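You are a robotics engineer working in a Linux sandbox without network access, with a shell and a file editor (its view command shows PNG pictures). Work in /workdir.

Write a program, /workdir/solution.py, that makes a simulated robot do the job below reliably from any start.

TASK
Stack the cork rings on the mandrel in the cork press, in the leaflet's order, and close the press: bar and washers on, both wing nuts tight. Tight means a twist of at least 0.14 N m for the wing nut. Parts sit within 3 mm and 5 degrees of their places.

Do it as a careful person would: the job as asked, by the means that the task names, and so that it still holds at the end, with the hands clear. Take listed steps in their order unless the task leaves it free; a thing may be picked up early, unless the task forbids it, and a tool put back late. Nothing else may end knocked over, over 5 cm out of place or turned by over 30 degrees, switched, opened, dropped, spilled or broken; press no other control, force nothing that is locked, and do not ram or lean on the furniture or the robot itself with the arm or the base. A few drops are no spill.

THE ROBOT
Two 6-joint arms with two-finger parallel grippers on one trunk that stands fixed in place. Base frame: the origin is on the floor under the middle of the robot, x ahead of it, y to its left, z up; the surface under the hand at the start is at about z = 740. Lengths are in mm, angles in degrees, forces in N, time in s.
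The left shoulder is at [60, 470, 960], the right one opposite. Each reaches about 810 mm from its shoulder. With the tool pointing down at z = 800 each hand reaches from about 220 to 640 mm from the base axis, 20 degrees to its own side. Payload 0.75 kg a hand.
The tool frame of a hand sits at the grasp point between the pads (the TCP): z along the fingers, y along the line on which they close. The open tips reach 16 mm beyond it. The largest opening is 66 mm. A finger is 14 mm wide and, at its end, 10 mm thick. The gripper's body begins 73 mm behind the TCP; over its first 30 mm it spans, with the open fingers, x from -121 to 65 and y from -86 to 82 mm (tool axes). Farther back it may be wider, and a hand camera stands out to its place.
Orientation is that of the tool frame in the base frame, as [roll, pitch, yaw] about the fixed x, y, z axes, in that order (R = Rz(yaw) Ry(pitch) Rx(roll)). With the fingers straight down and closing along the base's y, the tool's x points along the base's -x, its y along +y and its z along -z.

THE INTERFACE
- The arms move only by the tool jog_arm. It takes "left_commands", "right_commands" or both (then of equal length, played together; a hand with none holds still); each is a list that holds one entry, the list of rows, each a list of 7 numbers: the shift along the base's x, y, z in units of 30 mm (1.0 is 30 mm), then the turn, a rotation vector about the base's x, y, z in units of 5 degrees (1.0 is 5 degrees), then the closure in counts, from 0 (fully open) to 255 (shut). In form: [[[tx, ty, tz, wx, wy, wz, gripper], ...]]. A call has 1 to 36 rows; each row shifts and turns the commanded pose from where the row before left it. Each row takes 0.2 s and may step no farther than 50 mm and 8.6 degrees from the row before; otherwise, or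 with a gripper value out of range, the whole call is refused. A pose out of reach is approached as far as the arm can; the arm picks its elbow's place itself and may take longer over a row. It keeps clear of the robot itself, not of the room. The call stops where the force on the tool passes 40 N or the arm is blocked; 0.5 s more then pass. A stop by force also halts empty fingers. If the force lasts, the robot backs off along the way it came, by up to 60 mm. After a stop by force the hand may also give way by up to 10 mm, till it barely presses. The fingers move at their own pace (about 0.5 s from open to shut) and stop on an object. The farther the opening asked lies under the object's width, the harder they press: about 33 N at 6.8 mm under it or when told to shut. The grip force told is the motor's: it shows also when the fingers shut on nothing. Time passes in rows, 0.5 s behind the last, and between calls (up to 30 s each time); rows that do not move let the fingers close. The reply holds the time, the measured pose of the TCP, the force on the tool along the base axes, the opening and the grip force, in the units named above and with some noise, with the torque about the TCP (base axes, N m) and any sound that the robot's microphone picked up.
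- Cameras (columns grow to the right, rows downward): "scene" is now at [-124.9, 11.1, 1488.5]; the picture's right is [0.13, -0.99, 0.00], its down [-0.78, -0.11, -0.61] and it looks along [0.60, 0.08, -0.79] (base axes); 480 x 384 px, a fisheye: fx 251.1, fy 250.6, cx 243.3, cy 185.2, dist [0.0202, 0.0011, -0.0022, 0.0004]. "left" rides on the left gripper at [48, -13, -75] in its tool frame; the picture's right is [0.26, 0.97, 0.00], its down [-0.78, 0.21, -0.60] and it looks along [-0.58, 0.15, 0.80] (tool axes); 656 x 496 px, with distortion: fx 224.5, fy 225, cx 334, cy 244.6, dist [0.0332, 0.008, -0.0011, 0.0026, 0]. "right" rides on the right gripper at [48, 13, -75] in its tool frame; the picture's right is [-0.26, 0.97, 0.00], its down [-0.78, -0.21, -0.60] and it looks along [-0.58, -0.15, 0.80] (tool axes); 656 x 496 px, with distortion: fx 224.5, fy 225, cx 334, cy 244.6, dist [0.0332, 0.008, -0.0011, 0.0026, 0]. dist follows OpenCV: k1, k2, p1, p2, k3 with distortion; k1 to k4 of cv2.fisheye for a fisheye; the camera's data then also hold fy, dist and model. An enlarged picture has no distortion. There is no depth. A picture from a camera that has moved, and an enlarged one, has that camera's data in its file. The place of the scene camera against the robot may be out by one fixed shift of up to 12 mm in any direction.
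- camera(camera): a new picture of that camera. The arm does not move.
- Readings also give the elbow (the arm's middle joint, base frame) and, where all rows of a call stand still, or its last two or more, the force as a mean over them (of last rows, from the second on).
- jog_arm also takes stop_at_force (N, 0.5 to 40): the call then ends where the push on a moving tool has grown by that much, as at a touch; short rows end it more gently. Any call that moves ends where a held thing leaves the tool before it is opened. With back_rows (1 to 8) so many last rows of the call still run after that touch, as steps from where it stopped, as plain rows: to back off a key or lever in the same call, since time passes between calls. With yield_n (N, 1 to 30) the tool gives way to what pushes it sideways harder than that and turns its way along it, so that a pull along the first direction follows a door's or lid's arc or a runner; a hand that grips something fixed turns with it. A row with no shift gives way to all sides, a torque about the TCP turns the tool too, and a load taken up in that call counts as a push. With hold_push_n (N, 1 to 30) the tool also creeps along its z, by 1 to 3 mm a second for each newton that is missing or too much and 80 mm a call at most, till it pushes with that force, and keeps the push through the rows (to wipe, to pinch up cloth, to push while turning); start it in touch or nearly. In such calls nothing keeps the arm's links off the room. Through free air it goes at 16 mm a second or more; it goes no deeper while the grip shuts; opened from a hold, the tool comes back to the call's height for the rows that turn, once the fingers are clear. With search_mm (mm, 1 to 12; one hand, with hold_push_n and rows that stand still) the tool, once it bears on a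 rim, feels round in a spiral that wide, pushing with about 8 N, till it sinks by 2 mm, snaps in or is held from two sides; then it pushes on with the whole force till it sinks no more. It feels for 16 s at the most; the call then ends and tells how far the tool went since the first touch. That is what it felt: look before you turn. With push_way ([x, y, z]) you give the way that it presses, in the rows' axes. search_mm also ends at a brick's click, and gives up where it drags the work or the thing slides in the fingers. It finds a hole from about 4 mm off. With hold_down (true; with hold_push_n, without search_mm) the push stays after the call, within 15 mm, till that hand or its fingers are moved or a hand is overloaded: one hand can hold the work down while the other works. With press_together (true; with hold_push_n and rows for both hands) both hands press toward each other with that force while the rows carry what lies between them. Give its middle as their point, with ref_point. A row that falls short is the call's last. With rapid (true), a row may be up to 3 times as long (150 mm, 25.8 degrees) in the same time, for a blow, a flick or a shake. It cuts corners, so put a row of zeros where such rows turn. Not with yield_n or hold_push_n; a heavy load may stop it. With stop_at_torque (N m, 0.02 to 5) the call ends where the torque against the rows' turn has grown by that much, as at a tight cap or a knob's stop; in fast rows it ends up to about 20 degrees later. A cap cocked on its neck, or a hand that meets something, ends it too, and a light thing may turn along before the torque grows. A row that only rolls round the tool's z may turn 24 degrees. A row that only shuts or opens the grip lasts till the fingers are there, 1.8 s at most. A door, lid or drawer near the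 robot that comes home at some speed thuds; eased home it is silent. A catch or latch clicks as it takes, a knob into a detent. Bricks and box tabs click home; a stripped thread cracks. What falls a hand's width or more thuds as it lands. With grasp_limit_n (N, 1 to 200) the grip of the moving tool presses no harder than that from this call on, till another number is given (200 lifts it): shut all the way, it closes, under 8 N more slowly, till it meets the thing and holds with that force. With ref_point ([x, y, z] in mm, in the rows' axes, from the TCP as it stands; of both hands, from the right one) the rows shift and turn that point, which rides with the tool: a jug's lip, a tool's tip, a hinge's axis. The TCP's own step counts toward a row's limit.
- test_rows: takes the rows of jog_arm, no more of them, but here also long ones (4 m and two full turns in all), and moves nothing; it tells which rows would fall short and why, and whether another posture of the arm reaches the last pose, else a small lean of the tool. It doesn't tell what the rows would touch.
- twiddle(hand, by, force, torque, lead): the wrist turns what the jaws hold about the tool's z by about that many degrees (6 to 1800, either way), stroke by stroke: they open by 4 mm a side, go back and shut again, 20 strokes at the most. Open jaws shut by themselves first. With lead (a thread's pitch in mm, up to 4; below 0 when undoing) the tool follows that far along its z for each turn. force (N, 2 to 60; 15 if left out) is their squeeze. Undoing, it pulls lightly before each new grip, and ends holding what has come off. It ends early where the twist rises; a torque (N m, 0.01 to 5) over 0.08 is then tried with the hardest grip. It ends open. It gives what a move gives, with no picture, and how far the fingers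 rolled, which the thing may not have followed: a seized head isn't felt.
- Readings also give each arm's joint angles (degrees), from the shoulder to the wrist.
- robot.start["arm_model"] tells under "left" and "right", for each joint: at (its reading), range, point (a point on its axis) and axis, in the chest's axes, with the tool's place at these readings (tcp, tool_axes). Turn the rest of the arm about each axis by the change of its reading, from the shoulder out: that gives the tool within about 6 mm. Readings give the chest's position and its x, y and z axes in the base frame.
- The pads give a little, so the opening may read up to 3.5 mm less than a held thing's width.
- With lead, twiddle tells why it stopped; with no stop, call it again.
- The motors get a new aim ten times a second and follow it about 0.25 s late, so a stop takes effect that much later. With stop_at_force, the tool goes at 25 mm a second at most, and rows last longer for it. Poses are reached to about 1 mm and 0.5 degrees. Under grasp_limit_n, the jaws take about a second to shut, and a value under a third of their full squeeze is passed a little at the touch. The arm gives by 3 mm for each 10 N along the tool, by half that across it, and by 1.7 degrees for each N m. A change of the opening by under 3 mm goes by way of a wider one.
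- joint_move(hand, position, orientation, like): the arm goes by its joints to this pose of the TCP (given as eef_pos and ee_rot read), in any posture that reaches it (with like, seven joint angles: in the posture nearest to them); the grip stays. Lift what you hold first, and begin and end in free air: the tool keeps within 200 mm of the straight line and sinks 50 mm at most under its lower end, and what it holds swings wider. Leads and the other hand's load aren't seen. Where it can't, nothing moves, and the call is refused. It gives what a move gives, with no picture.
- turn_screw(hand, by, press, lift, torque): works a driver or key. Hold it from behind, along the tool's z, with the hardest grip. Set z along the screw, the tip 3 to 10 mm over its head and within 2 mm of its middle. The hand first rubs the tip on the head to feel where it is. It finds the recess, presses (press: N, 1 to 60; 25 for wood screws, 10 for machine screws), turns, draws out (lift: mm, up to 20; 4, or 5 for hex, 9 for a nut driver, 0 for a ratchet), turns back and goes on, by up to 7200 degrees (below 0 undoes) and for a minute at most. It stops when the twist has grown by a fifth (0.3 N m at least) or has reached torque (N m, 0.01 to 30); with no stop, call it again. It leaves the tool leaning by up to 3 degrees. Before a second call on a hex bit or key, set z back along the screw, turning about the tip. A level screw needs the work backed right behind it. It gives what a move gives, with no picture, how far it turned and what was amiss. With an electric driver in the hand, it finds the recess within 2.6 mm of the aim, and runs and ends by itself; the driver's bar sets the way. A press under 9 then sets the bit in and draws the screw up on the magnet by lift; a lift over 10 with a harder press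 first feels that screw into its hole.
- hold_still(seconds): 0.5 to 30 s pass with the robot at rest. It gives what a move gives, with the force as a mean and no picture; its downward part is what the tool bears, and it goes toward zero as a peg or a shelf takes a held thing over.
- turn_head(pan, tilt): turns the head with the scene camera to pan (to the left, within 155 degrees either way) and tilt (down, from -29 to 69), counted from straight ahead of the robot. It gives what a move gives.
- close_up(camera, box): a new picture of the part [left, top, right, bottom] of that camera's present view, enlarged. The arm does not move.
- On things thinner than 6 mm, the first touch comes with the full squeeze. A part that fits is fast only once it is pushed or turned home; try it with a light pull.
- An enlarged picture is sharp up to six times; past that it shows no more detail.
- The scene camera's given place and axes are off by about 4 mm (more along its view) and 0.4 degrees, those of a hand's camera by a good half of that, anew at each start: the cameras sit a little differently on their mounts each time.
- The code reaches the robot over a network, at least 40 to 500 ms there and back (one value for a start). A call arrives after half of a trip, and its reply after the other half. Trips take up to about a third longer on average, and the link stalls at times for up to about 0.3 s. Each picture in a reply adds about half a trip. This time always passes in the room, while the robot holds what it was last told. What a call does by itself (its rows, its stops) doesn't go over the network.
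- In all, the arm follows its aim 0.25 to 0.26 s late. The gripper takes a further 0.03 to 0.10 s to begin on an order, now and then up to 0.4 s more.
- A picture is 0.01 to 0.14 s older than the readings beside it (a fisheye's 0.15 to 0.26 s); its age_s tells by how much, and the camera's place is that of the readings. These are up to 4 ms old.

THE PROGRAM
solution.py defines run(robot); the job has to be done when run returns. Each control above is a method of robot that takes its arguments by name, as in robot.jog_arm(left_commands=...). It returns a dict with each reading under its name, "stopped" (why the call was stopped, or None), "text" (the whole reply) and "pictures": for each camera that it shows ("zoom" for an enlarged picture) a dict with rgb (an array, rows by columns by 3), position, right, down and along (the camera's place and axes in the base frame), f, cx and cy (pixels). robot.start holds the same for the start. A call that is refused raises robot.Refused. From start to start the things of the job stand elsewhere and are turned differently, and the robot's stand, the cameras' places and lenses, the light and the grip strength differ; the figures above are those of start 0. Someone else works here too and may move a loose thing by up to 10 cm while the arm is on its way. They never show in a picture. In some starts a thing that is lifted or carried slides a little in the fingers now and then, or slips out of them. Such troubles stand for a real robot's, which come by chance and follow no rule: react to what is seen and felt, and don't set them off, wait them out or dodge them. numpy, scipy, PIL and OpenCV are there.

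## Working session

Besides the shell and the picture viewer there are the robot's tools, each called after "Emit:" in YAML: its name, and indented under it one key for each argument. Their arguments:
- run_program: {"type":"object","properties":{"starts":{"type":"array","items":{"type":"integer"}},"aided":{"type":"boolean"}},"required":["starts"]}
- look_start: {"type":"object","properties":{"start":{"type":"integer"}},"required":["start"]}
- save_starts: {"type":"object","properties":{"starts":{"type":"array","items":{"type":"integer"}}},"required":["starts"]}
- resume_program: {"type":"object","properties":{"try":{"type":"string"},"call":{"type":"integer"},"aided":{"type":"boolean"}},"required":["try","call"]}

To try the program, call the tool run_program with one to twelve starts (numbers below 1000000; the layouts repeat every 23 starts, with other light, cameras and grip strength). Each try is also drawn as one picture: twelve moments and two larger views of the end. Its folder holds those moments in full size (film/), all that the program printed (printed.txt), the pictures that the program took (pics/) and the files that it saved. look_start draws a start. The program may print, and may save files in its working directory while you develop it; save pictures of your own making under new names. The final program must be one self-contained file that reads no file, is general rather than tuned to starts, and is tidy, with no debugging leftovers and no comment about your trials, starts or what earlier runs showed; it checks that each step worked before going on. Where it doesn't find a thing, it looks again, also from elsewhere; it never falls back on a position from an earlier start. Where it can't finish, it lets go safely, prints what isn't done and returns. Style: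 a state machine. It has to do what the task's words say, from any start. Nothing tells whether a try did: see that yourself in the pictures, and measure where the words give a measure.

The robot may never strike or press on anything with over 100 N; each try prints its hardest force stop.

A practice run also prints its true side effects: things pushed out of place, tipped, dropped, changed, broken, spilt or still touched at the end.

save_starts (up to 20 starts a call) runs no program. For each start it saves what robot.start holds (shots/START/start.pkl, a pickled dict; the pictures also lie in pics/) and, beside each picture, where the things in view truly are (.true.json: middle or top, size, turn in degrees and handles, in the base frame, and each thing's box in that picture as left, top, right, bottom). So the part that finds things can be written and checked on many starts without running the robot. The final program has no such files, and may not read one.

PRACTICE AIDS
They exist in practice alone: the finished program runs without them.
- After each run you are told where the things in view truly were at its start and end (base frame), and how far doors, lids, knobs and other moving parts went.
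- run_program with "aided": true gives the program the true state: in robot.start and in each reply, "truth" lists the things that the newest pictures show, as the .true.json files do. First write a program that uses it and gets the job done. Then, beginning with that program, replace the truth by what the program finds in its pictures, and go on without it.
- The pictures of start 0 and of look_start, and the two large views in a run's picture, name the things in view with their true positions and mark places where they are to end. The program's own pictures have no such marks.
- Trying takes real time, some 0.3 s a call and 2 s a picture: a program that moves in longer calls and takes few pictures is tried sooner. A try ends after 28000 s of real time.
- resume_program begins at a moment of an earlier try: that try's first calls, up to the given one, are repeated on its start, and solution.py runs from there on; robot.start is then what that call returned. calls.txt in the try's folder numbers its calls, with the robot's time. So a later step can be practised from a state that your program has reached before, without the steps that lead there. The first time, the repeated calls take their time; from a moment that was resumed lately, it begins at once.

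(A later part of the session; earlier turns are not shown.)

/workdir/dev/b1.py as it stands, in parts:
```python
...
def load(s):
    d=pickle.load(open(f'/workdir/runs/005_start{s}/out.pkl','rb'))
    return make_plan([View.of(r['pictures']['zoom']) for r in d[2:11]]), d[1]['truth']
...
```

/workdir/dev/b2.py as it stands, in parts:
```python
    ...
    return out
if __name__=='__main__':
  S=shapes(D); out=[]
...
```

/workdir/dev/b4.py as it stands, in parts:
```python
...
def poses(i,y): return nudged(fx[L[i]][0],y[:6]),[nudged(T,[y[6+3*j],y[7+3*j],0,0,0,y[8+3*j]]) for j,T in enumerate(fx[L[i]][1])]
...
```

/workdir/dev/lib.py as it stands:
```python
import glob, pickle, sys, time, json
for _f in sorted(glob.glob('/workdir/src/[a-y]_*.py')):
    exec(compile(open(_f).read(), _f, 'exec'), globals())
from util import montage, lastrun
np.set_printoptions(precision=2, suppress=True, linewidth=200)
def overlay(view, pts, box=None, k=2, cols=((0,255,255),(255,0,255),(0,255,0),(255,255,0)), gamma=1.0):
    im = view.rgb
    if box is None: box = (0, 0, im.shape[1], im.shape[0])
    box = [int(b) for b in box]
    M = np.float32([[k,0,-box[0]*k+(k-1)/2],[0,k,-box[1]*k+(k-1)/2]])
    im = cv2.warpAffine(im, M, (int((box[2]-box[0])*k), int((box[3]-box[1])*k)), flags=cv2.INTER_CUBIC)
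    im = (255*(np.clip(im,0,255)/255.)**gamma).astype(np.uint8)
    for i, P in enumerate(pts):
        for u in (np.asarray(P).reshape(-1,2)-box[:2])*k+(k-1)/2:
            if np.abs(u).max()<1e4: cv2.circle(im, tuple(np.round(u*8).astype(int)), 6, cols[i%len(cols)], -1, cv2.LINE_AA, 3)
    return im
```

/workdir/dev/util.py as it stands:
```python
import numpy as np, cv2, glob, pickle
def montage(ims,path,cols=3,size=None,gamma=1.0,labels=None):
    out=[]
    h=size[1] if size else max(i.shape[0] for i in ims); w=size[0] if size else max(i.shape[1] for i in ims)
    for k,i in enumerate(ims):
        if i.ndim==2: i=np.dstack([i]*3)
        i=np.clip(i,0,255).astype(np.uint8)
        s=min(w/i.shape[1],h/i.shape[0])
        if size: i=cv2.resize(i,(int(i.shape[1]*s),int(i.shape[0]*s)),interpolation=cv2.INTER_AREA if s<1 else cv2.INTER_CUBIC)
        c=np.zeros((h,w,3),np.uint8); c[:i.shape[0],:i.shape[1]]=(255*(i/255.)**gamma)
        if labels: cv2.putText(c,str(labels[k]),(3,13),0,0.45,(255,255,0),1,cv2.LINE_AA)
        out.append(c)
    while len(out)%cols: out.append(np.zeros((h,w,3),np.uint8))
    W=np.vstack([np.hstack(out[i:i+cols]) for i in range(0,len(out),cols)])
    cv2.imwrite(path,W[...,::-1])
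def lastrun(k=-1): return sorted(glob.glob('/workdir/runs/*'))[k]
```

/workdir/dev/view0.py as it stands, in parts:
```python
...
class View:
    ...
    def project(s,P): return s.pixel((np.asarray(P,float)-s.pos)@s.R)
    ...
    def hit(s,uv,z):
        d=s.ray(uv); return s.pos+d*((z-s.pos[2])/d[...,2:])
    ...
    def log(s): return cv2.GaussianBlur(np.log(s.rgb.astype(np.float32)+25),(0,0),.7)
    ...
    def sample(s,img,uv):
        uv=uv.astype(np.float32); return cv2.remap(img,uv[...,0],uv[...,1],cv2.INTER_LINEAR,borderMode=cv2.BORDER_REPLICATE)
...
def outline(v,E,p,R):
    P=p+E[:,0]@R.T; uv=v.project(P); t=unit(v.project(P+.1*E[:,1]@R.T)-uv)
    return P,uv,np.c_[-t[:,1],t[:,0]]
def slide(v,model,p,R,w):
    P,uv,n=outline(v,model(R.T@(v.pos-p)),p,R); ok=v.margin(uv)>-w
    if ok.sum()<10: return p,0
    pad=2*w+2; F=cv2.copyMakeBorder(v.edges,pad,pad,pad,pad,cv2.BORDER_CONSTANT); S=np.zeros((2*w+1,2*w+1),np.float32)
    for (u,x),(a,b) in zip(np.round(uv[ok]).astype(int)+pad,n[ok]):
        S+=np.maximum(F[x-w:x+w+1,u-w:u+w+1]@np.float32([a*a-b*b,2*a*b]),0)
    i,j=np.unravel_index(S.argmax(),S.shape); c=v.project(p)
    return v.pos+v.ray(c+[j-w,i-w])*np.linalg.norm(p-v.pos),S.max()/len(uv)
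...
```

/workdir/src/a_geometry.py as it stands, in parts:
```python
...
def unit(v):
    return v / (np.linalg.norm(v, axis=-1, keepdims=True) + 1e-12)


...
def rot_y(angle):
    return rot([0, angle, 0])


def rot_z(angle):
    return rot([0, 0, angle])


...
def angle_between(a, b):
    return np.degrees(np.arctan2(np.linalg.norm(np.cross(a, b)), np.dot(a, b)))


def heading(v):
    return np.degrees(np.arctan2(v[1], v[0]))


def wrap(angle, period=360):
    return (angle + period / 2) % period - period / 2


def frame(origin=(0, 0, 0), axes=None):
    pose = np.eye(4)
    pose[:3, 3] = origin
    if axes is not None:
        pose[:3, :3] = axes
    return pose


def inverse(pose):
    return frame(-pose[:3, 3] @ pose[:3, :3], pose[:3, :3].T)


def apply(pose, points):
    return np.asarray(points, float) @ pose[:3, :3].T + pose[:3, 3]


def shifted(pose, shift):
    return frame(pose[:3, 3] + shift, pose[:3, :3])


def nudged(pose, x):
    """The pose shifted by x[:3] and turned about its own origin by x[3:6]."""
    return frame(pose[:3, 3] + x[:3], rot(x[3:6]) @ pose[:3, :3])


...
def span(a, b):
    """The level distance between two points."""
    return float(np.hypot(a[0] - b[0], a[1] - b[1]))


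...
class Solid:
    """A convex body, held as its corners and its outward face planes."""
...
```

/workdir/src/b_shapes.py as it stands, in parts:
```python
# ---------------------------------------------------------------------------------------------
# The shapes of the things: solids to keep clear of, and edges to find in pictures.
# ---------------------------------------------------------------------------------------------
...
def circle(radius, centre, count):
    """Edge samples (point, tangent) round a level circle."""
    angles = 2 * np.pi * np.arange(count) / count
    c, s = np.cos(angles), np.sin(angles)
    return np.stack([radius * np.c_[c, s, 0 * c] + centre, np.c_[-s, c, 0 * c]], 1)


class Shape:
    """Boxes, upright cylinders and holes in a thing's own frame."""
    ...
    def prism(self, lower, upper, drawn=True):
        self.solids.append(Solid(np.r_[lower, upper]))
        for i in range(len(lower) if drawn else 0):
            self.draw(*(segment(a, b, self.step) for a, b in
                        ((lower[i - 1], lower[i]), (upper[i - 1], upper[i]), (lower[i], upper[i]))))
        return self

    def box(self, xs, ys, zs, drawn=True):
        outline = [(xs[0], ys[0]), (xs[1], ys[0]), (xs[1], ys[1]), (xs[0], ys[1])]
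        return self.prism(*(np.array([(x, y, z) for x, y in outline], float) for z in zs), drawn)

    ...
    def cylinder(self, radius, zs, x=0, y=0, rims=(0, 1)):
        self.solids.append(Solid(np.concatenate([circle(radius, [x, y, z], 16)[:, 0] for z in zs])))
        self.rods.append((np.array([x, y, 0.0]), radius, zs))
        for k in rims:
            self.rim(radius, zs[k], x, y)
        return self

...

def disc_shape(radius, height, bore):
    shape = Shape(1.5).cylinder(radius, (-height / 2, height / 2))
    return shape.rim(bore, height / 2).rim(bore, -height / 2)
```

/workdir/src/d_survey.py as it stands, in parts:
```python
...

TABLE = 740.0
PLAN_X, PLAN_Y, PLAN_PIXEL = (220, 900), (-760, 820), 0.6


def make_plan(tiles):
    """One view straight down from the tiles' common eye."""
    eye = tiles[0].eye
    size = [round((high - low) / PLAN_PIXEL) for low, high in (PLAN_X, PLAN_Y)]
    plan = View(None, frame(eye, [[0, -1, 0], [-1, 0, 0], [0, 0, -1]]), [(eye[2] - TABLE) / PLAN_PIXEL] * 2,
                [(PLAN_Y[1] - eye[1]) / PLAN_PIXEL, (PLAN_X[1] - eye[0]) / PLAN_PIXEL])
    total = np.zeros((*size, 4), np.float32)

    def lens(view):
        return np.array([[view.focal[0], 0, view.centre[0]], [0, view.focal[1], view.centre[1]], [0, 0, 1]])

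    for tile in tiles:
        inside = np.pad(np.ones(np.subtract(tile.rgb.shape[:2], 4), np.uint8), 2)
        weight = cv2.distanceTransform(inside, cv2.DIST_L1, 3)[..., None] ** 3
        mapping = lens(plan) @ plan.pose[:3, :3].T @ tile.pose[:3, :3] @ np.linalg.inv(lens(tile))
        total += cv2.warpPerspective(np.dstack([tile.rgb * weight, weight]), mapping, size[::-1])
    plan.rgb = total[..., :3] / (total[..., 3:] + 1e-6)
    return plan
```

View /workdir/pics/a.png

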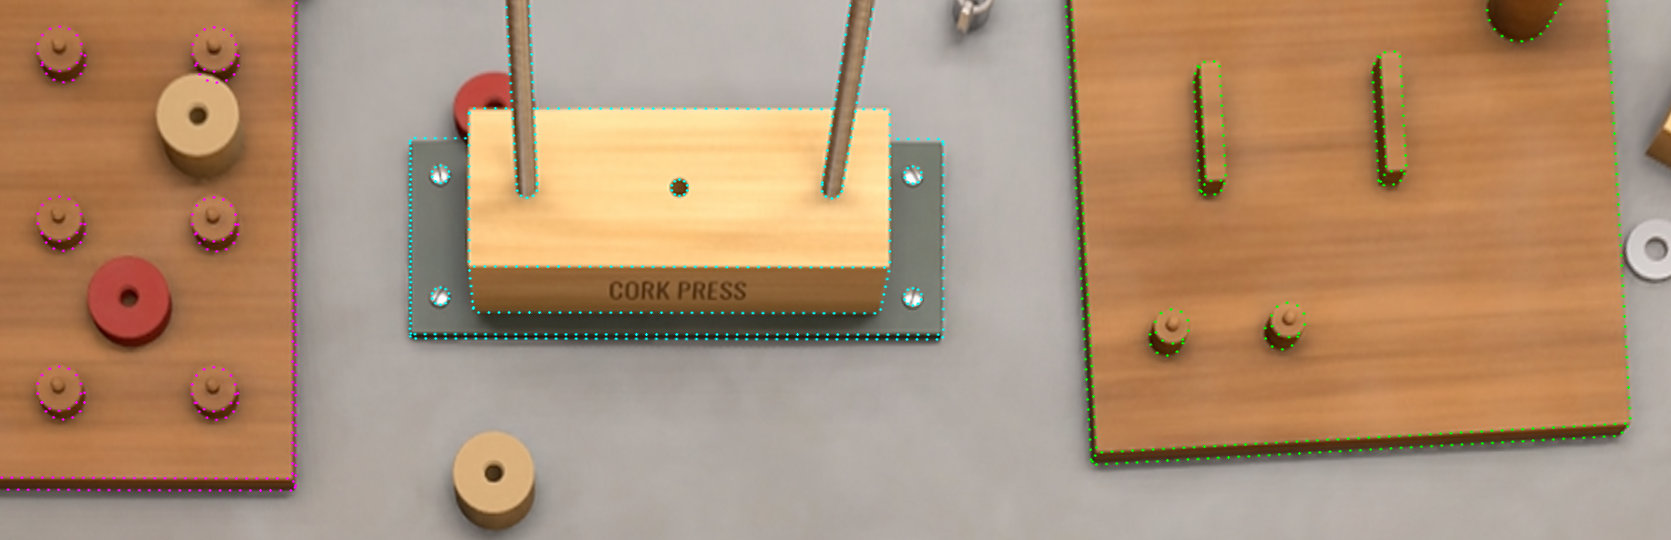

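View /workdir/pics/b.png

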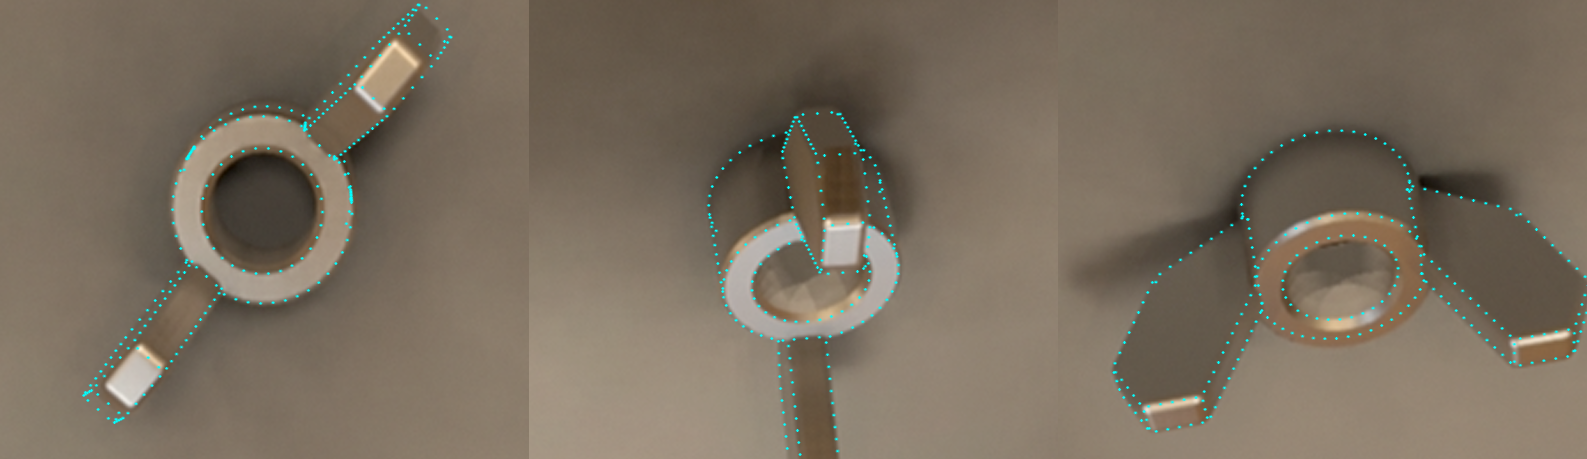

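```bash
cd /workdir/src && python3 - <<'E'
s=open('b_shapes.py').read()
s=s[:s.index('def disc_shape')]+'''TABLE = 740.0
BLOCK_TOP, STUD_TOP, STUD_Y = 32.0, 187.7, 58.0   # in the press's frame, which lies on the table
STAND = np.array([66.8, -70.5, 8.0])              # the mandrel's foot in the parts board's frame
HEIGHT = {"burl": 12.7, "plain": 12.7, "red": 6.0, "green": 6.0,
          "washer": 2.0, "nut": 8.6, "bar": 14.0, "mandrel": 176.0}
RINGS = ("burl", "plain", "red", "green")
FIXTURES = ("press", "ring board", "parts board", "leaflet")


def disc_shape(radius, height, bore):
    shape = Shape(1.5).cylinder(radius, (-height / 2, height / 2))
    return shape.rim(bore, height / 2).rim(bore, -height / 2)


def nut_shape():
    shape = Shape(1.2).cylinder(7, (-4.3, 4.3)).rim(4.7, 4.3).rim(4.7, -4.3)
    blade = [(6.6, -2.6), (14.8, 2.1), (19, 10.4), (17, 14.7), (12.3, 14.7), (6.6, 4.4)]
    for side in (-1, 1):
        shape.prism(*(np.array([(side * r, y, z) for r, z in blade]) for y in (-1.57, 1.57)))
    return shape


def bar_shape():
    shape = Shape(3).box((-15, 15), (-78, 78), (-6.8, 6.8))
    for y in (-STUD_Y, 0, STUD_Y):
        shape.rim(4.65, 6.8, 0, y).rim(4.65, -6.8, 0, y)
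    return shape


def press_shape():
    shape = Shape(4).box((-38.5, 38.5), (-105, 105), (3.3, 6.1)).box((-30, 30), (-80, 80), (6.1, BLOCK_TOP))
    for side in (-1, 1):
        shape.cylinder(3.95, (BLOCK_TOP, STUD_TOP - 1.5), 0, side * STUD_Y, rims=(0,))
        shape.rim(3.1, STUD_TOP, 0, side * STUD_Y).rim(3.4, 6.6, 24, side * 93).rim(3.4, 6.6, -24, side * 93)
    return shape.rim(3.2, BLOCK_TOP)


def ring_board_shape():
    shape = Shape(4).box((-97.5, 97.5), (-120, 120), (0, 8))
    for x in (-66, 0, 66):
        for y in (-90, -30, 30, 90):
            shape.cylinder(8.6, (8, 13.3), x, y).box((x - 2, x + 2), (y - 2, y + 2), (13, 17), drawn=False)
    return shape


def parts_board_shape():
    shape = Shape(4).box((-97.5, 97.5), (-105, 105), (0, 8)).cylinder(12.9, (8, 35), *STAND[:2])
    for y in (55, -15.2):
        shape.box((0.8, 46.8), (y - 3.9, y + 3.9), (8, 15.2))
    for y in (75, 30):
        shape.cylinder(6.6, (8, 15.1), -54.7, y).box((-57, -52.5), (y - 2, y + 2), (15, 19), drawn=False)
    return shape


def leaflet_shape():
    side = [(0, 0), (0, 8), (160, 255), (200, 255), (200, 0)]
    return Shape(10).prism(*(np.array([(x, y, z) for x, z in side], float) for y in (-215, 215)), drawn=False)


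SHAPES = {"burl": disc_shape(15.5, 12.2, 3.5), "plain": disc_shape(15.5, 12.2, 3.5),
          "red": disc_shape(15.5, 5.4, 3.4), "green": disc_shape(15.5, 5.4, 3.4),
          "washer": disc_shape(11.5, 1.9, 4.35), "nut": nut_shape(), "bar": bar_shape(),
          "mandrel": Shape(2.5).cylinder(3, (-86.8, 86.8), rims=()).rim(1.8, 88).rim(1.8, -88),
          "press": press_shape(), "ring board": ring_board_shape(),
          "parts board": parts_board_shape(), "leaflet": leaflet_shape()}


@dataclass(frozen=True, eq=False)
class Thing:
    kind: str
    pose: np.ndarray
    score: float = 1.0

    @property
    def shape(self):
        return SHAPES[self.kind]

    @property
    def place(self):
        return self.pose[:3, 3]

    @property
    def tilt(self):
        return angle_between(self.pose[:3, 2], UP)

    @cached_property
    def solids(self):
        return [solid.at(self.pose) for solid in self.shape.solids]


def solids_of(things, but=None):
    return [solid for thing in things if thing is not but for solid in thing.solids]


'''
open('b_shapes.py','w').write(s)
s=open('d_survey.py').read()
s=s.replace('TABLE = 740.0\n','').replace('''0.6

''','''0.6
COARSE = 3   # plan pixels to a pixel of the colour maps

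# The logarithms of red, green and blue over those of the bare table.
TINT = {"burl": (-0.54, -0.89, -1.12), "red": (0.16, -0.86, -0.94), "plain": (0.28, 0.09, -0.27),
        "green": (-0.92, -0.24, -0.74), "wood": (0.63, 0.46, 0.07), "board": (0.09, -0.29, -0.77)}

''',1)
s+='''def blur(image, sigma):
    return cv2.GaussianBlur(image.astype(np.float32), (0, 0), sigma)


def peaks(response, count, radius, least):
    """The highest separate peaks of a map, as (column, row)."""
    response, found = response.copy(), []
    while len(found) < count and response.max() > least:
        found.append(cv2.minMaxLoc(response)[3])
        cv2.circle(response, found[-1], int(radius), -9, -1)
    return found


def attitudes(kind):
    """The ways in which a loose part may lie, in lots from the likeliest to the rarest."""
    def leaning(tilts, ways):
        return [rot(tilt * rot_z(way)[:, 0]) for tilt in tilts for way in ways]

    if kind == "nut":
        upright = [rot_z(yaw) for yaw in range(0, 180, 15)]
        return (upright, [rot_z(yaw) @ rot([112, 0, 0]) for yaw in range(0, 360, 15)],
                [lean @ turn for lean in leaning([24], range(0, 360, 60)) for turn in upright[::2]])
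    return [np.eye(3)], leaning([14, 28], range(0, 360, 45)), leaning([45, 65, 90], range(0, 360, 30))


def best_match(view, kind, guesses, reach, sigma, solids, keep=3):
    """The thing that fits the view best, starting from the most promising of the guessed poses."""
    shape, found = SHAPES[kind], []
    widths = (8, 5, 3, 2, 1.5) if view.scale(guesses[0][:3, 3]) > 3 or kind == "bar" else (4, 3, 2, 1.5)
    slid = sorted((slide(view, shape, pose, reach, solids) for pose in guesses), key=lambda s: -s[0])
    for _, pose in slid[:keep]:
        fit, pose = fit_pose([view], shape, pose, sigma, widths, solids)
        in_sight = fit.count / max(len(view.outline(shape, pose, border=-1e4)[0]), 1)
        found.append(Thing(kind, pose, fit.score * min(1, 0.4 + 1.2 * in_sight)))
    return max(found, key=lambda thing: thing.score)


def recognise(view, kind, centre, reach, solids, depth=3):
    """Fit a small part near that centre, trying the rarer attitudes only if it fits badly."""
    best = None
    for rank, lot in enumerate(attitudes(kind)):
        lean = 8 if rank else 2
        thing = best_match(view, kind, [frame(centre + 3 * bool(rank) * UP, axes) for axes in lot], reach,
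                           [depth + 1, depth + 1, depth, lean, lean, 8], solids)
        if best is None or thing.score > best.score + 0.03:
            best = thing
        if best.score > (0.5 if kind == "nut" else 0.7):
            break
    return upright(best)


def upright(thing):
    """The same thing with its axis pointing up, if it is alike from both ends."""
    if thing.kind == "nut" or thing.pose[2, 2] >= 0:
        return thing
    return Thing(thing.kind, thing.pose @ frame(axes=rot_y(180)), thing.score)


def rested(thing, eye, solids):
    """The thing moved along the line of sight till it just lies on what is under it."""
    ray = unit(thing.place - eye)
    under = [s for s in solids if s.high[2] < TABLE + 25 and span(s.middle, thing.place) < s.radius + 90]
    for along in np.arange(12, -30, -0.5):
        moved = Thing(thing.kind, shifted(thing.pose, along * ray), thing.score)
        if all(own.low[2] > TABLE and all(own.gap(s) > -0.8 for s in under) for own in moved.solids):
            return moved
    return thing


class Survey:
    """What a plan of the table shows."""

    def __init__(self, plan):
        self.plan = plan
        self.colour = np.log(self.shrunk(plan.rgb) + 4)
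        self.ground, self.table = self.bare_table()

    @staticmethod
    def shrunk(image):
        return cv2.resize(image, None, fx=1 / COARSE, fy=1 / COARSE, interpolation=cv2.INTER_AREA)

    def point(self, cell, z):
        return self.plan.hit((np.asarray(cell) + 0.5) * COARSE - 0.5, z)

    def cells(self, points):
        return (self.plan.project(points) + 0.5) / COARSE - 0.5

    def bare_table(self):
        """The colour that the bare table would have at each cell, and the mask of the table top."""
        rows, columns = self.colour.shape[:2]
        middle = self.colour[rows // 3:3 * rows // 4, columns // 5:4 * columns // 5].reshape(-1, 3)
        warmth = middle[:, 0] - middle[:, 2]
        self.ground = np.median(middle[warmth < np.quantile(warmth, 0.4)], 0) + 0 * self.colour
        for hue, brightness in ((0.08, 0.3), (0.05, 0.2), (0.04, 0.15)):
            bare = (self.likeness((0, 0, 0), hue, brightness) > 0.3).astype(np.float32)
            spread = [cv2.blur(cv2.blur(a, (51, 51)), (51, 51)) for a in (self.colour * bare[..., None], bare)]
            self.ground = (spread[0] + 0.003 * self.ground) / (spread[1][..., None] + 0.003)
        bare = cv2.morphologyEx(np.uint8(self.likeness((0, 0, 0), 0.06, 0.25) > 0.3), cv2.MORPH_OPEN, np.ones((7, 7)))
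        top = np.zeros((rows, columns), np.uint8)
        return self.ground, cv2.fillConvexPoly(top, self.largest_hull(bare), 1)

    @staticmethod
    def largest_hull(mask):
        contours = cv2.findContours(mask, cv2.RETR_EXTERNAL, cv2.CHAIN_APPROX_SIMPLE)[0]
        return cv2.convexHull(max(contours, key=cv2.contourArea))[:, 0] if contours else np.zeros((1, 2), np.int32)

    def likeness(self, tint, hue=0.1, brightness=0.25):
        miss = self.colour - np.minimum(self.ground + np.float32(tint), np.log(np.float32(255)))
        level = miss.mean(2)
        return np.exp(-0.5 * (((miss - level[..., None]) ** 2).sum(2) / hue ** 2 + (level / brightness) ** 2))

    def covered(self, solids, grow=1):
        mask = np.zeros(self.table.shape, np.uint8)
        for solid in solids:
            cv2.fillConvexPoly(mask, cv2.convexHull(np.int32(np.round(self.cells(solid.corners)))), 1)
        return cv2.dilate(mask, np.ones((2 * grow + 1,) * 2)) > 0

    def patches(self, mask, size, z, count):
        """The poses of the rectangles of that size which the mask fills best."""
        mask = cv2.resize(mask.astype(np.float32), None, fx=0.5, fy=0.5, interpolation=cv2.INTER_AREA)
        cell = 2 * COARSE * PLAN_PIXEL
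        half = int(np.hypot(*size) / 2 / cell) + 6
        grid = -cell * np.moveaxis(np.mgrid[-half:half + 1, -half:half + 1], 0, -1)
        yaws, responses = np.arange(-90, 90, 3), []
        for yaw in yaws:
            outside = (np.abs(grid @ rot_z(yaw)[:2, :2]) - np.divide(size, 2)).max(-1)
            core, rim = outside < 0, (outside > 3) & (outside < 15)
            kernel = np.float32(core / core.sum() - 0.7 * rim / rim.sum())
            responses.append(cv2.filter2D(mask, -1, kernel, borderType=cv2.BORDER_CONSTANT))
        turn = yaws[np.argmax(responses, 0)]
        return [frame(self.point((2 * u + 0.5, 2 * v + 0.5), z), rot_z(turn[v, u]))
                for u, v in peaks(np.max(responses, 0), count, 12, 0.1)]

    def fixture(self, kind, mask, size, top, turns, solids):
        guesses = [frame([*patch[:2, 3], TABLE], patch[:3, :3] @ rot_z(turn))
                   for patch in self.patches(mask, size, TABLE + top, 2) for turn in turns]
        if not guesses:
            return Thing(kind, np.eye(4), 0.0)
        guesses = [slide(self.plan, SHAPES[kind], pose, 15)[1] for pose in guesses]
        guesses = [frame([*self.plan.hit(self.plan.project(pose[:3, 3]), TABLE)[:2], TABLE], pose[:3, :3])
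                   for pose in guesses]
        fits = [fit_pose([self.plan], SHAPES[kind], pose, [8, 8, 6, 0.5, 0.5, 3], (8, 5, 3, 2), solids)
                for pose in guesses]
        fit, pose = max(fits, key=lambda f: f[0].score)
        return Thing(kind, pose, fit.score)

    def leaflet(self):
        """The leaflet, from the foot of the one large bright sheet."""
        bright = np.uint8((self.colour - self.ground)[..., :2].mean(2) > 0.2)
        sheet = cv2.morphologyEx(bright & self.table, cv2.MORPH_CLOSE, np.ones((3, 3)))
        for contour in cv2.findContours(sheet, cv2.RETR_EXTERNAL, cv2.CHAIN_APPROX_SIMPLE)[0]:
            cv2.drawContours(sheet, [contour], 0, 1, -1)
        sheet = cv2.morphologyEx(sheet, cv2.MORPH_OPEN, np.ones((25, 25)))
        corners = self.point(cv2.approxPolyDP(self.largest_hull(sheet), 4, True)[:, 0], TABLE)
        sides = [(a, b) for a, b in zip(corners, np.roll(corners, 1, 0)) if abs(a[1] - b[1]) > 200]
        if not sides:
            return []
        a, b = min(sides, key=lambda side: side[0][0] + side[1][0])
        return [Thing("leaflet", frame((a + b) / 2, rot_z(wrap(heading(b - a) - 90, 180))))]

    def fixtures(self):
        """The press, the boards and the leaflet. Their known sizes also set the camera's height and tilt."""
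        leaflet = self.leaflet()
        free = self.table & ~self.covered(solids_of(leaflet), 3)
        wood, board = ((self.likeness(TINT[k], 0.13, 0.25) > 0.25) & free for k in ("wood", "board"))
        things = [self.fixture("press", wood, (64, 160), BLOCK_TOP - 2, (0,), ()),
                  self.fixture("ring board", board, (198, 240), 8, (0, 90), ()),
                  self.fixture("parts board", board, (198, 210), 8, (0, 90, 180, 270), ())]
        things = [thing for thing in things if thing.score > 0.3]
        eye = self.plan.eye.copy()

        def camera(x):
            return nudged(self.plan.pose, np.r_[0, 0, x[:3], 0])

        def level(thing, x):
            foot = eye + (thing.place - eye) * (TABLE - eye[2]) / (thing.place[2] - eye[2])
            return frame(foot + [*x[:2], 0], rot_z(heading(thing.pose[:3, 0]) + x[2]))

        def place(x):
            back = self.plan.pose @ inverse(camera(x))
            return [back @ level(thing, x[3 * k + 3:]) for k, thing in enumerate(things)]

        if things:
            x = snap([(self.plan, thing.shape) for thing in things], place,
                     [10, 0.5, 0.5] + [15, 15, 1] * len(things), (4, 3, 2, 1.5, 1.5)).x
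            things = [Thing(thing.kind, level(thing, x[3 * k + 3:]), thing.score) for k, thing in enumerate(things)]
            self.plan.pose = camera(x)
        return things + self.leaflet()

    def floor(self, cell, known):
        """The height of the table, or of a board, at that cell."""
        for thing in known:
            if thing.kind.endswith("board"):
                if thing.solids[0].gap(Solid([self.point(cell, TABLE + 6)], np.array([[0, 0, 0, -9.0]]))) < 0:
                    return TABLE + 8
        return TABLE

    def in_front(self, known):
        """The solids that may hide a part or pass for one: all but the boards and their low pegs."""
        return [s for thing in known for s in thing.solids if not thing.kind.endswith("board") or s.high[2] > TABLE + 25]

    def bar(self, known):
        tall = self.in_front(known)
        wood = (self.likeness(TINT["wood"], 0.13, 0.3) > 0.25) & self.table & ~self.covered(tall, 2)
        guesses = [pose @ frame([0, 0, -5], rot([pitch, roll, 0]))
                   for pose in self.patches(wood, (32, 156), TABLE + 16, 2)
                   for pitch in (-6, 0, 6) for roll in (-20, 0, 20, 90)]
        if not guesses:
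            return []
        bar = best_match(self.plan, "bar", guesses, 12, [6, 6, 6, 8, 8, 8], tall, keep=6)
        return [rested(upright(bar), self.plan.eye, solids_of(known))] if bar.score > 0.35 else []

    def rings(self, known, wanted):
        tall = self.in_front(known)
        free = self.table & ~self.covered(tall)
        likeness = {kind: self.likeness(TINT[kind], 0.13 if kind in ("red", "green") else 0.09, 0.3) for kind in RINGS}
        likeness["plain"] *= likeness["plain"] > self.likeness(TINT["board"], 0.09, 0.3)
        found = []
        for kind in (kind for kind in RINGS if wanted.count(kind)):
            blob = blur(likeness[kind] * free, 4) - blur(likeness[kind] * free, 12)
            for cell in peaks(blob, wanted.count(kind) + 4, 9, max(0.03, 0.2 * blob.max())):
                centre = self.point(cell, self.floor(cell, known) + HEIGHT[kind] * 0.8) - 0.3 * HEIGHT[kind] * UP
                ring = recognise(self.plan, kind, centre, 10, tall)
                face = self.cells(apply(ring.pose, circle(10, HEIGHT[kind] / 2 * UP, 24)[:, 0]))
                share = np.quantile(View.sample(likeness[kind], face), 0.75)
                found.append(Thing(kind, ring.pose, ring.score * min(1, 0.4 + 2 * share)))
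        return self.choose(found, known, wanted, 0.38)

    def fittings(self, known, wanted):
        """Washers and nuts: sought wherever there are edges that the known things don't explain."""
        tall = self.in_front(known)
        busy = self.shrunk(np.linalg.norm(self.plan.grain, axis=2) ** 2)
        explained = np.uint8(self.covered(tall, 2) | (cv2.erode(self.table, np.ones((7, 7))) == 0))
        for board in (thing for thing in known if thing.kind.endswith("board")):
            for cell in self.cells(apply(board.pose, self.plan.outline(board.shape, board.pose)[0])):
                cv2.circle(explained, tuple(map(int, np.round(cell))), 2, 1, -1)
        found = []
        for cell in peaks(blur(busy * (explained == 0), 4), 12, 9, 0.025):
            for kind in {"washer", "nut"} & set(wanted):
                centre = self.point(cell, self.floor(cell, known) + HEIGHT[kind] * 0.8) - 0.3 * HEIGHT[kind] * UP
                thing = recognise(self.plan, kind, centre, 12, tall)
                found.append(Thing(kind, thing.pose, thing.score * (1.3 if kind == "nut" else 1)))
        return self.choose(found, known, wanted, 0.36)

    def choose(self, found, known, wanted, least):
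        """The best of the finds that don't overlap, and of each kind no more than are wanted."""
        chosen = []
        for thing in sorted(found, key=lambda t: -t.score):
            room = sum(t.kind == thing.kind for t in chosen) < wanted.count(thing.kind)
            if room and thing.score > least and all(span(thing.place, t.place) > 18 for t in chosen):
                chosen.append(thing)
        return [rested(thing, self.plan.eye, solids_of(known)) for thing in chosen]

    def mandrel(self, known):
        for board in (thing for thing in known if thing.kind == "parts board"):
            pose = frame(apply(board.pose, STAND + HEIGHT["mandrel"] / 2 * UP))
            fit, pose = fit_pose([self.plan], SHAPES["mandrel"], pose, [0.7, 0.7, 0.3, 0.7, 0.7, 0], solids=board.solids)
            if fit.score > 0.25:
                return [Thing("mandrel", pose, fit.score)]
        return []

    def parts(self, known, wanted):
        """The loose parts of the wanted kinds, one entry of wanted for each."""
        found = self.mandrel(known) if "mandrel" in wanted else []
        found += self.bar(known + found) if "bar" in wanted else []
        found += self.rings(known + found, wanted)
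        return found + self.fittings(known + found, wanted)


'''
open('d_survey.py','w').write(s)
E
cd /workdir/dev; cat > c1.py <<'E'
from lib import *
from multiprocessing import Pool
cv2.setNumThreads(1)
WANT=['mandrel','bar']+['burl']*3+['plain']*6+['red']*2+['green']+['washer']*2+['nut']*2
def load(s):
    g=glob.glob(f'/workdir/runs/*_start{s}/survey.pkl')
    if g:
        d=pickle.load(open(sorted(g)[-1],'rb')); return make_plan([View.of(p) for p in d['tiles']]),d['truth']
    d=pickle.load(open(f'/workdir/runs/005_start{s}/out.pkl','rb'))
    return make_plan([View.of(r['pictures']['zoom']) for r in d[2:11]]), d[1]['truth']
def name(k): return {'red':'trim','green':'trim'}.get(k,k)
def one(s):
    t=time.process_time(); plan,truth=load(s); z0=plan.eye[2]; S=Survey(plan); F=S.fixtures(); t1=time.process_time()-t; P=S.parts(F,WANT); t=time.process_time()-t
    E=[]
    for th in P:
        c=[x for x in truth if name(th.kind) in x['name'] and span(x['centre'],th.place)<30]
        if c: x=min(c,key=lambda x:span(x['centre'],th.place)); E.append((th,np.r_[th.place+(5.2*th.pose[:3,2] if th.kind=='nut' else 0)-x['centre'],th.tilt-x['tilt']]))
        else: E.append((th,None))
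    m=np.median([e for _,e in E if e is not None],0)
    txt=f'{s}: {t1:.0f}/{t:.0f}s dz{plan.eye[2]-z0:.1f} fix {[round(f.score,2) for f in F]} off {m[:3].round(1)} n={len(P)} '+' '.join(f'{k[0]}{min([p.score for p in P if p.kind==k],default=0):.2f}' for k in HEIGHT)
    for th,e in E:
        if e is None:
            if th.kind!='nut' or th.score<.5: txt+=f' | ?{th.kind} {th.place.round()} {th.score:.2f}'
        elif np.abs(e[:3]-m[:3]).max()>3.5 or abs(e[3])>6: txt+=f' | {th.kind} {(e-m).round()} {th.score:.2f}'
    miss=list(WANT); [miss.remove(p.kind) for p in P]
    if miss: txt+=f' MISSING {miss}'
    im=overlay(plan,[np.concatenate([plan.outline(f.shape,f.pose)[1] for f in F[:3]]),np.concatenate([plan.outline(p.shape,p.pose)[1][::2] for p in P]),np.concatenate([plan.project(f.solids[0].corners) for f in F[3:]]+[np.zeros((1,2))])],(100,100,2500,1133),.7)
    cv2.imwrite(f'../pics/plan{s}.jpg',im[...,::-1]); pickle.dump([(x.kind,x.pose) for x in F+P],open(f'/tmp/world{s}.pkl','wb'))
    return txt
if __name__=='__main__':
    L=[int(a) for a in sys.argv[1:]] or range(12)
    with Pool(2) as p:
        for t in p.imap(one,L): print(t)
E
export OMP_NUM_THREADS=1 OPENBLAS_NUM_THREADS=1; time python3 c1.py
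```

```text
0: 6/35s dz-10.0 fix [0.81, 0.7, 0.66] off [-2.3  0.3  0.4] n=18 b0.67 p0.59 r0.68 g0.75 w0.48 n0.67 b0.90 m0.90 | mandrel [ 4. -1. -0. -1.] 0.90 | ?washer [ 862. -247.  751.] 0.52 | ?washer [ 803. -111.  752.] 0.48
1: 6/31s dz1.0 fix [0.79, 0.67, 0.8] off [ 3.  -4.6  0.4] n=18 b0.69 p0.68 r0.76 g0.78 w0.47 n0.56 b0.62 m0.92 | ?bar [648. -17. 753.] 0.62 | ?washer [764.  33. 752.] 0.63 | ?washer [768. -29. 751.] 0.47
2: 6/33s dz-16.6 fix [0.49, 0.75] off [16.4  9.8  0.5] n=18 b0.64 p0.72 r0.64 g0.65 w0.49 n0.73 b0.55 m0.88 | ?bar [801. 284. 750.] 0.55 | red [ 4.  2. -0. -0.] 0.64 | ?washer [447.  64. 750.] 0.53 | ?washer [447.   5. 751.] 0.49
3: 6/31s dz-4.7 fix [0.71, 0.8] off [-6.   0.8  0.6] n=18 b0.79 p0.72 r0.52 g0.74 w0.56 n0.64 b0.78 m0.92 | bar [-3. -0.  2.  6.] 0.78 | ?washer [ 725. -135.  752.] 0.72 | ?washer [386.  -5. 750.] 0.56
4: 5/35s dz-6.0 fix [0.77, 0.67, 0.76] off [ 2.5 -4.7  0.5] n=18 b0.67 p0.68 r0.76 g0.76 w0.44 n0.59 b0.86 m0.90 | ?washer [759.   2. 752.] 0.47 | ?washer [ 825. -141.  742.] 0.44
5: 5/32s dz2.0 fix [0.79, 0.71, 0.72] off [2.4 0.7 0.8] n=18 b0.69 p0.73 r0.74 g0.81 w0.46 n0.62 b0.90 m0.89 | ?washer [ 769. -332.  749.] 0.52 | ?washer [ 863. -271.  751.] 0.46
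6: 6/33s dz-1.1 fix [0.79, 0.72, 0.7] off [10.2  0.1  0.5] n=18 b0.72 p0.69 r0.68 g0.75 w0.46 n0.82 b0.75 m0.90 | mandrel [ 4. -1. -0. -1.] 0.90 | ?bar [ 548. -330.  729.] 0.75 | ?washer [ 821. -417.  751.] 0.49 | ?washer [ 818. -393.  744.] 0.46
7: 6/35s dz2.4 fix [0.76, 0.72, 0.83] off [ 5.4 -5.4  0.3] n=18 b0.68 p0.67 r0.66 g0.75 w0.62 n0.60 b0.87 m0.85 | ?washer [702. -28. 752.] 0.64 | ?washer [770. -98. 752.] 0.62
8: 4/30s dz-3.0 fix [0.82, 0.61, 0.69] off [-3.2  0.5  0.7] n=18 b0.69 p0.69 r0.73 g0.78 w0.46 n0.58 b0.70 m0.90 | mandrel [ 4. -1. -1. -1.] 0.90 | ?washer [ 705. -169.  749.] 0.50 | ?washer [ 802. -133.  744.] 0.46
9: 4/28s dz1.0 fix [0.8, 0.68, 0.75] off [6.3 5.7 0.7] n=18 b0.70 p0.74 r0.79 g0.72 w0.60 n0.65 b0.80 m0.91 | mandrel [ 4. -1. -1. -1.] 0.91 | bar [ 0. -1.  2.  8.] 0.80 | plain [-4. -0.  4. -1.] 0.74 | ?burl [648. 450. 746.] 0.70 | ?washer [866. 127. 752.] 0.89 | ?washer [858. -93. 752.] 0.60
10: 6/31s dz-2.8 fix [0.82, 0.72, 0.76] off [-2.2 -0.3  0.5] n=18 b0.71 p0.78 r0.79 g0.75 w0.73 n0.66 b0.87 m0.92 | ?washer [756. -53. 752.] 0.86 | ?washer [765. -53. 752.] 0.73
11: 6/38s dz-4.4 fix [0.78, 0.56, 0.65] off [-2.   0.3  0.7] n=18 b0.61 p0.70 r0.67 g0.81 w0.48 n0.56 b0.82 m0.85 | ?washer [755.  53. 748.] 0.62 | ?washer [793.  75. 752.] 0.48
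real	3m26.962s
user	6m29.107s
sys	0m6.092s
```

```bash
cd /workdir/dev; cat > c2.py <<'E'
from c1 import *
I=[]
for s in (0,2,3):
    plan,truth=load(s); S=Survey(plan); d=S.colour-S.ground
    I+=[np.clip(128+150*d,0,255), np.dstack([S.likeness(TINT['wood'],.13,.25)*255,S.likeness(TINT['board'],.13,.25)*255,S.table*60+(d[...,:2].mean(2)>.2)*190])]
montage(I,'../pics/a.png',2)
E
python3 c2.py
```

```text
(no output)
```

View /workdir/pics/a.png

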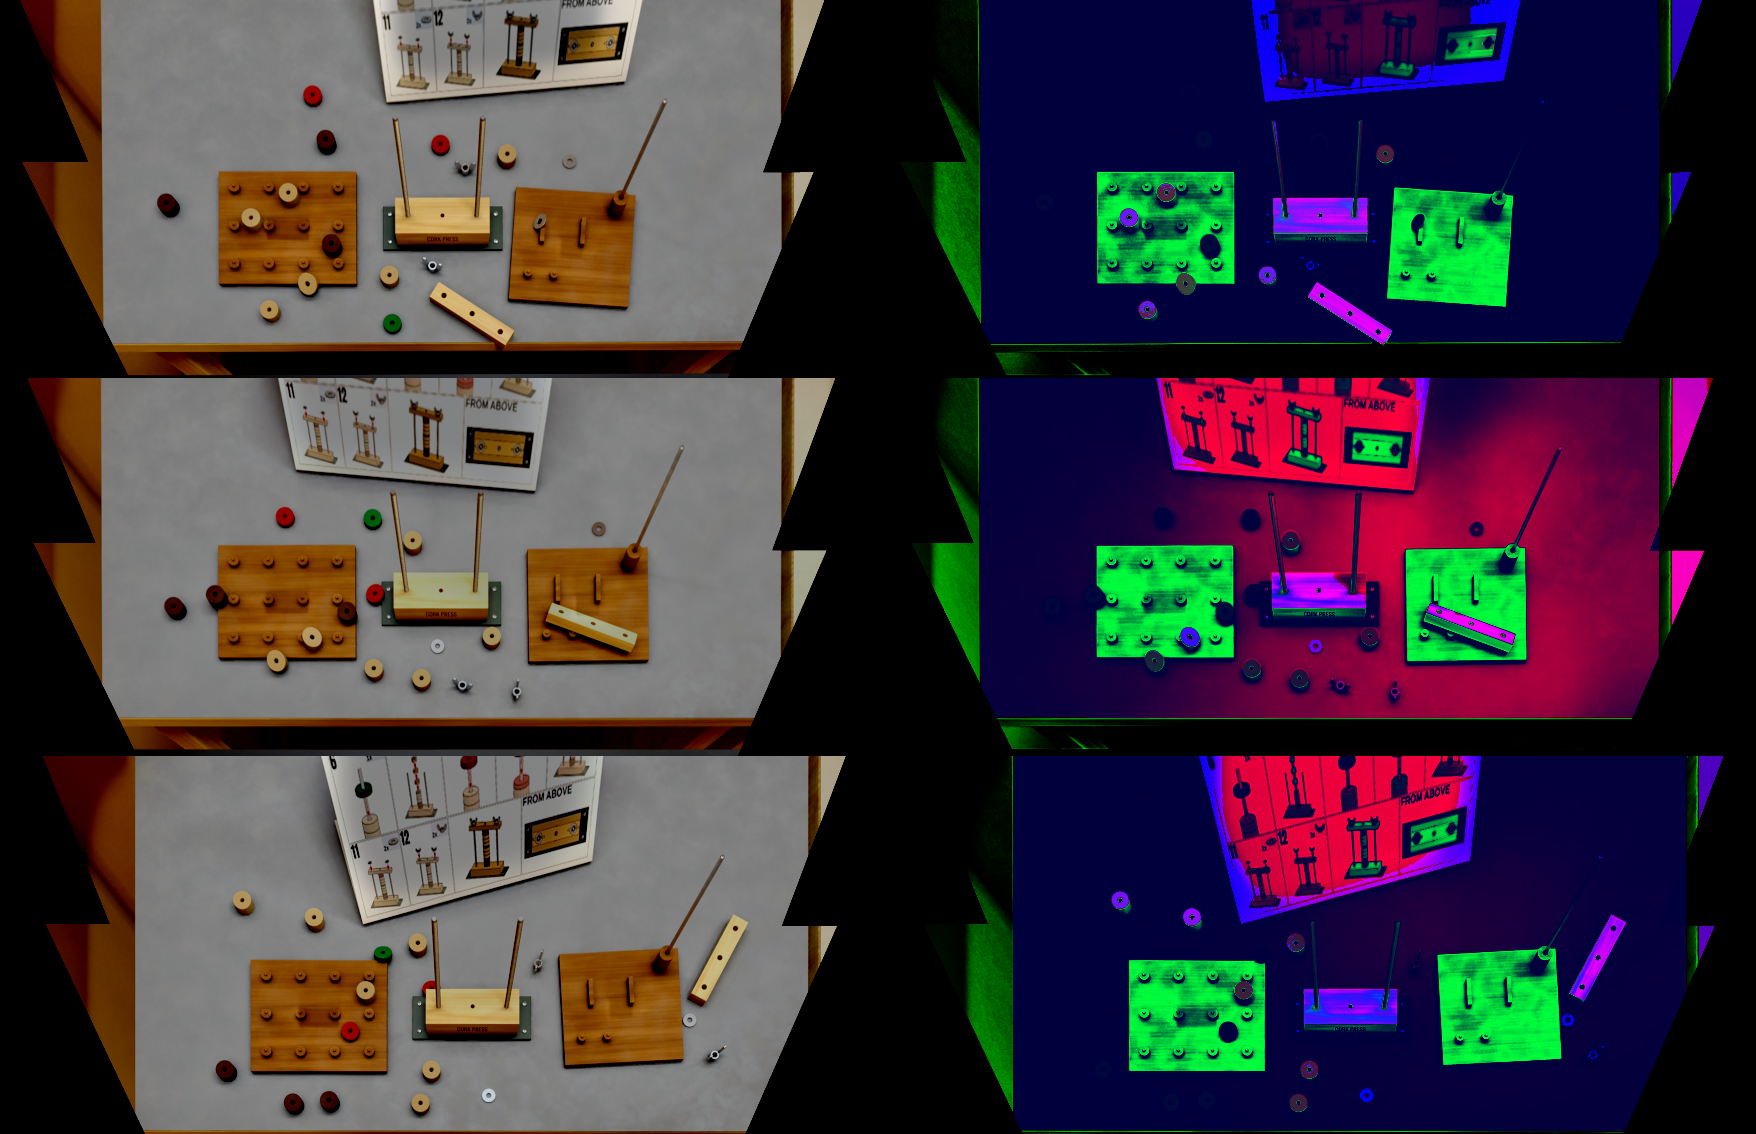

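```bash
cd /workdir/src && python3 - <<'E'
s=open('d_survey.py').read()
a=s.index('        rows, columns = self.colour.shape[:2]\n'); b=s.index('    @staticmethod\n    def largest_hull')
s=s[:a]+'''        rows, columns = self.colour.shape[:2]
        v, u = np.mgrid[-1:1:rows * 1j, -1:1:columns * 1j]
        terms = np.stack([u ** i * v ** j for i in range(5) for j in range(3) if i + j < 5], -1).astype(np.float32)
        middle = self.colour[rows // 2:3 * rows // 4, columns // 5:4 * columns // 5].reshape(-1, 3)
        warmth = middle[:, 0] - middle[:, 2]
        self.ground = mean = np.median(middle[warmth < np.quantile(warmth, 0.4)], 0)
        plain = blur(self.busy, 6) < np.quantile(blur(self.busy, 6)[self.colour[..., 1] > mean[1] - 1], 0.6)
        for hue, brightness in ((0.06, 0.15), (0.05, 0.12), (0.05, 0.1), (0.04, 0.1), (0.04, 0.1)):
            bare = plain & (self.likeness((0, 0, 0), hue, brightness) > 0.3)
            known = terms[bare][::5]
            self.ground = mean + terms @ np.linalg.solve(known.T @ known + 5 * np.eye(terms.shape[-1], dtype="f"),
                                                         known.T @ (self.colour[bare][::5] - mean))
        bare = cv2.morphologyEx(np.uint8(self.likeness((0, 0, 0), 0.07, 0.25) > 0.3), cv2.MORPH_OPEN, np.ones((7, 7)))
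        return self.ground, cv2.fillConvexPoly(np.zeros((rows, columns), np.uint8), self.largest_hull(bare), 1)

'''+s[b:]
s=s.replace('''        self.ground, self.table = self.bare_table()
''','''        self.busy = self.shrunk(np.linalg.norm(plan.grain, axis=2) ** 2)
        self.ground, self.table = self.bare_table()
        self.bright = (self.colour - self.ground)[..., 1] > 0.13
''')
s=s.replace('''        bright = np.uint8((self.colour - self.ground)[..., :2].mean(2) > 0.2)
        sheet = cv2.morphologyEx(bright & self.table, cv2.MORPH_CLOSE, np.ones((3, 3)))
''','''        sheet = cv2.morphologyEx(self.bright & self.table, cv2.MORPH_CLOSE, np.ones((3, 3)))
''')
s=s.replace('''        wood, board = ((self.likeness(TINT[k], 0.13, 0.25) > 0.25) & free for k in ("wood", "board"))
        things = [self.fixture("press", wood,''','''        board = (self.likeness(TINT["board"], 0.13, 0.25) > 0.25) & free
        things = [self.fixture("press", self.bright & free,''')
s=s.replace('(self.likeness(TINT["wood"], 0.13, 0.3) > 0.25) & self.table & ~','self.bright & ~')
s=s.replace(' "wood": (0.63, 0.46, 0.07),','')
s=s.replace('''        busy = self.shrunk(np.linalg.norm(self.plan.grain, axis=2) ** 2)
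        explained''','        explained').replace('blur(busy *','blur(self.busy *')
s=s.replace('wood = self.bright & ~self.covered(tall, 2)','wood = self.bright & self.table & ~self.covered(tall, 2)')
open('d_survey.py','w').write(s)
s=open('../dev/c1.py').read()
s=s.replace("    m=np.median([e for _,e in E if e is not None],0)\n","""    G=[(th,e) for th,e in E if e is not None]; m=np.median([e for _,e in G],0); w=np.median([-(e-m)[0]/(th.place[1]-50) for th,e in G if abs(th.place[1]-50)>150])
    for th,e in G: e[0]+=w*(th.place[1]-50); e[1]-=w*(th.place[0]-480)
    m=np.median([e for _,e in G],0)
""")
open('../dev/c1.py','w').write(s)
E
cd ../dev; export OMP_NUM_THREADS=1 OPENBLAS_NUM_THREADS=1; time python3 c1.py
```

```text
0: 7/39s dz-10.0 fix [0.81, 0.7, 0.66, 1.0] off [-2.1  0.3  0.4] n=18 b0.67 p0.55 r0.68 g0.75 w0.56 n0.66 b0.90 m0.90 | ?washer [696.  -1. 749.] 0.56 | ?washer [692.  49. 749.] 0.56
1: 7/34s dz1.0 fix [0.79, 0.67, 0.8, 1.0] off [ 2.8 -4.7  0.4] n=18 b0.69 p0.68 r0.76 g0.78 w0.85 n0.74 b0.83 m0.92 | ?washer [675. 242. 749.] 0.89 | ?washer [624. -71. 749.] 0.85
2: 6/37s dz-11.2 fix [0.8, 0.49, 0.75, 1.0] off [7.8 8.5 0.7] n=18 b0.66 p0.72 r0.64 g0.65 w0.43 n0.72 b0.86 m0.89 | ?washer [685.   3. 749.] 0.53 | ?washer [ 674. -110.  749.] 0.43
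3: 7/34s dz-3.8 fix [0.77, 0.71, 0.8, 1.0] off [-6.4  0.1  0.7] n=18 b0.79 p0.76 r0.65 g0.73 w0.71 n0.61 b0.78 m0.92 | bar [-3.  0.  7.  7.] 0.78 | red [-4. -1.  4. -3.] 0.65
4: 7/33s dz-6.0 fix [0.77, 0.67, 0.76, 1.0] off [ 2.3 -4.8  0.5] n=18 b0.67 p0.68 r0.75 g0.76 w0.95 n0.70 b0.86 m0.90 | ?washer [ 672. -148.  749.] 0.99 | ?washer [673. -93. 749.] 0.95
5: 7/33s dz2.0 fix [0.79, 0.71, 0.72, 1.0] off [2.4 0.7 0.8] n=18 b0.69 p0.73 r0.75 g0.81 w0.92 n0.62 b0.90 m0.89 | ?washer [684.  12. 749.] 0.94 | ?washer [680.  48. 749.] 0.92
6: 6/31s dz-1.1 fix [0.79, 0.72, 0.7, 1.0] off [9.7 0.1 0.5] n=18 b0.72 p0.69 r0.68 g0.75 w0.80 n0.84 b0.75 m0.90 | ?bar [ 548. -330.  729.] 0.75 | ?washer [ 668. -312.  749.] 0.91 | ?washer [ 662. -102.  749.] 0.80
7: 6/37s dz2.4 fix [0.76, 0.72, 0.83, 1.0] off [ 5.1 -5.6  0.5] n=18 b0.68 p0.67 r0.67 g0.75 w0.91 n0.46 b0.88 m0.85 | ?washer [622.  91. 749.] 0.94 | ?washer [618. 132. 749.] 0.91 | ?nut [ 333. -148.  745.] 0.46
8: 7/34s dz-3.0 fix [0.82, 0.61, 0.69, 1.0] off [-2.7  1.   0.8] n=18 b0.69 p0.68 r0.73 g0.78 w0.42 n0.66 b0.70 m0.90 | ?washer [715. 231. 752.] 0.42
9: 6/32s dz1.0 fix [0.8, 0.68, 0.75, 1.0] off [6.7 5.8 0.7] n=18 b0.70 p0.74 r0.79 g0.73 w0.86 n0.73 b0.80 m0.91 | bar [-1. -1.  2.  8.] 0.80 | plain [-5. -1.  4. -1.] 0.74 | ?burl [648. 450. 747.] 0.70 | ?washer [736. 158. 749.] 0.91 | ?washer [737. 183. 748.] 0.86
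10: 6/30s dz-2.8 fix [0.82, 0.72, 0.76, 1.0] off [-2.2 -0.2  0.5] n=18 b0.72 p0.78 r0.79 g0.75 w0.85 n0.77 b0.87 m0.92 | ?washer [653. 172. 752.] 0.87 | ?washer [651.  84. 749.] 0.85
11: 6/38s dz-4.4 fix [0.78, 0.56, 0.65, 1.0] off [-1.7  0.1  0.7] n=18 b0.61 p0.70 r0.67 g0.82 w0.68 n0.61 b0.82 m0.85 | ?washer [697. 228. 748.] 0.68
real	3m43.436s
user	6m50.918s
sys	0m5.163s
```

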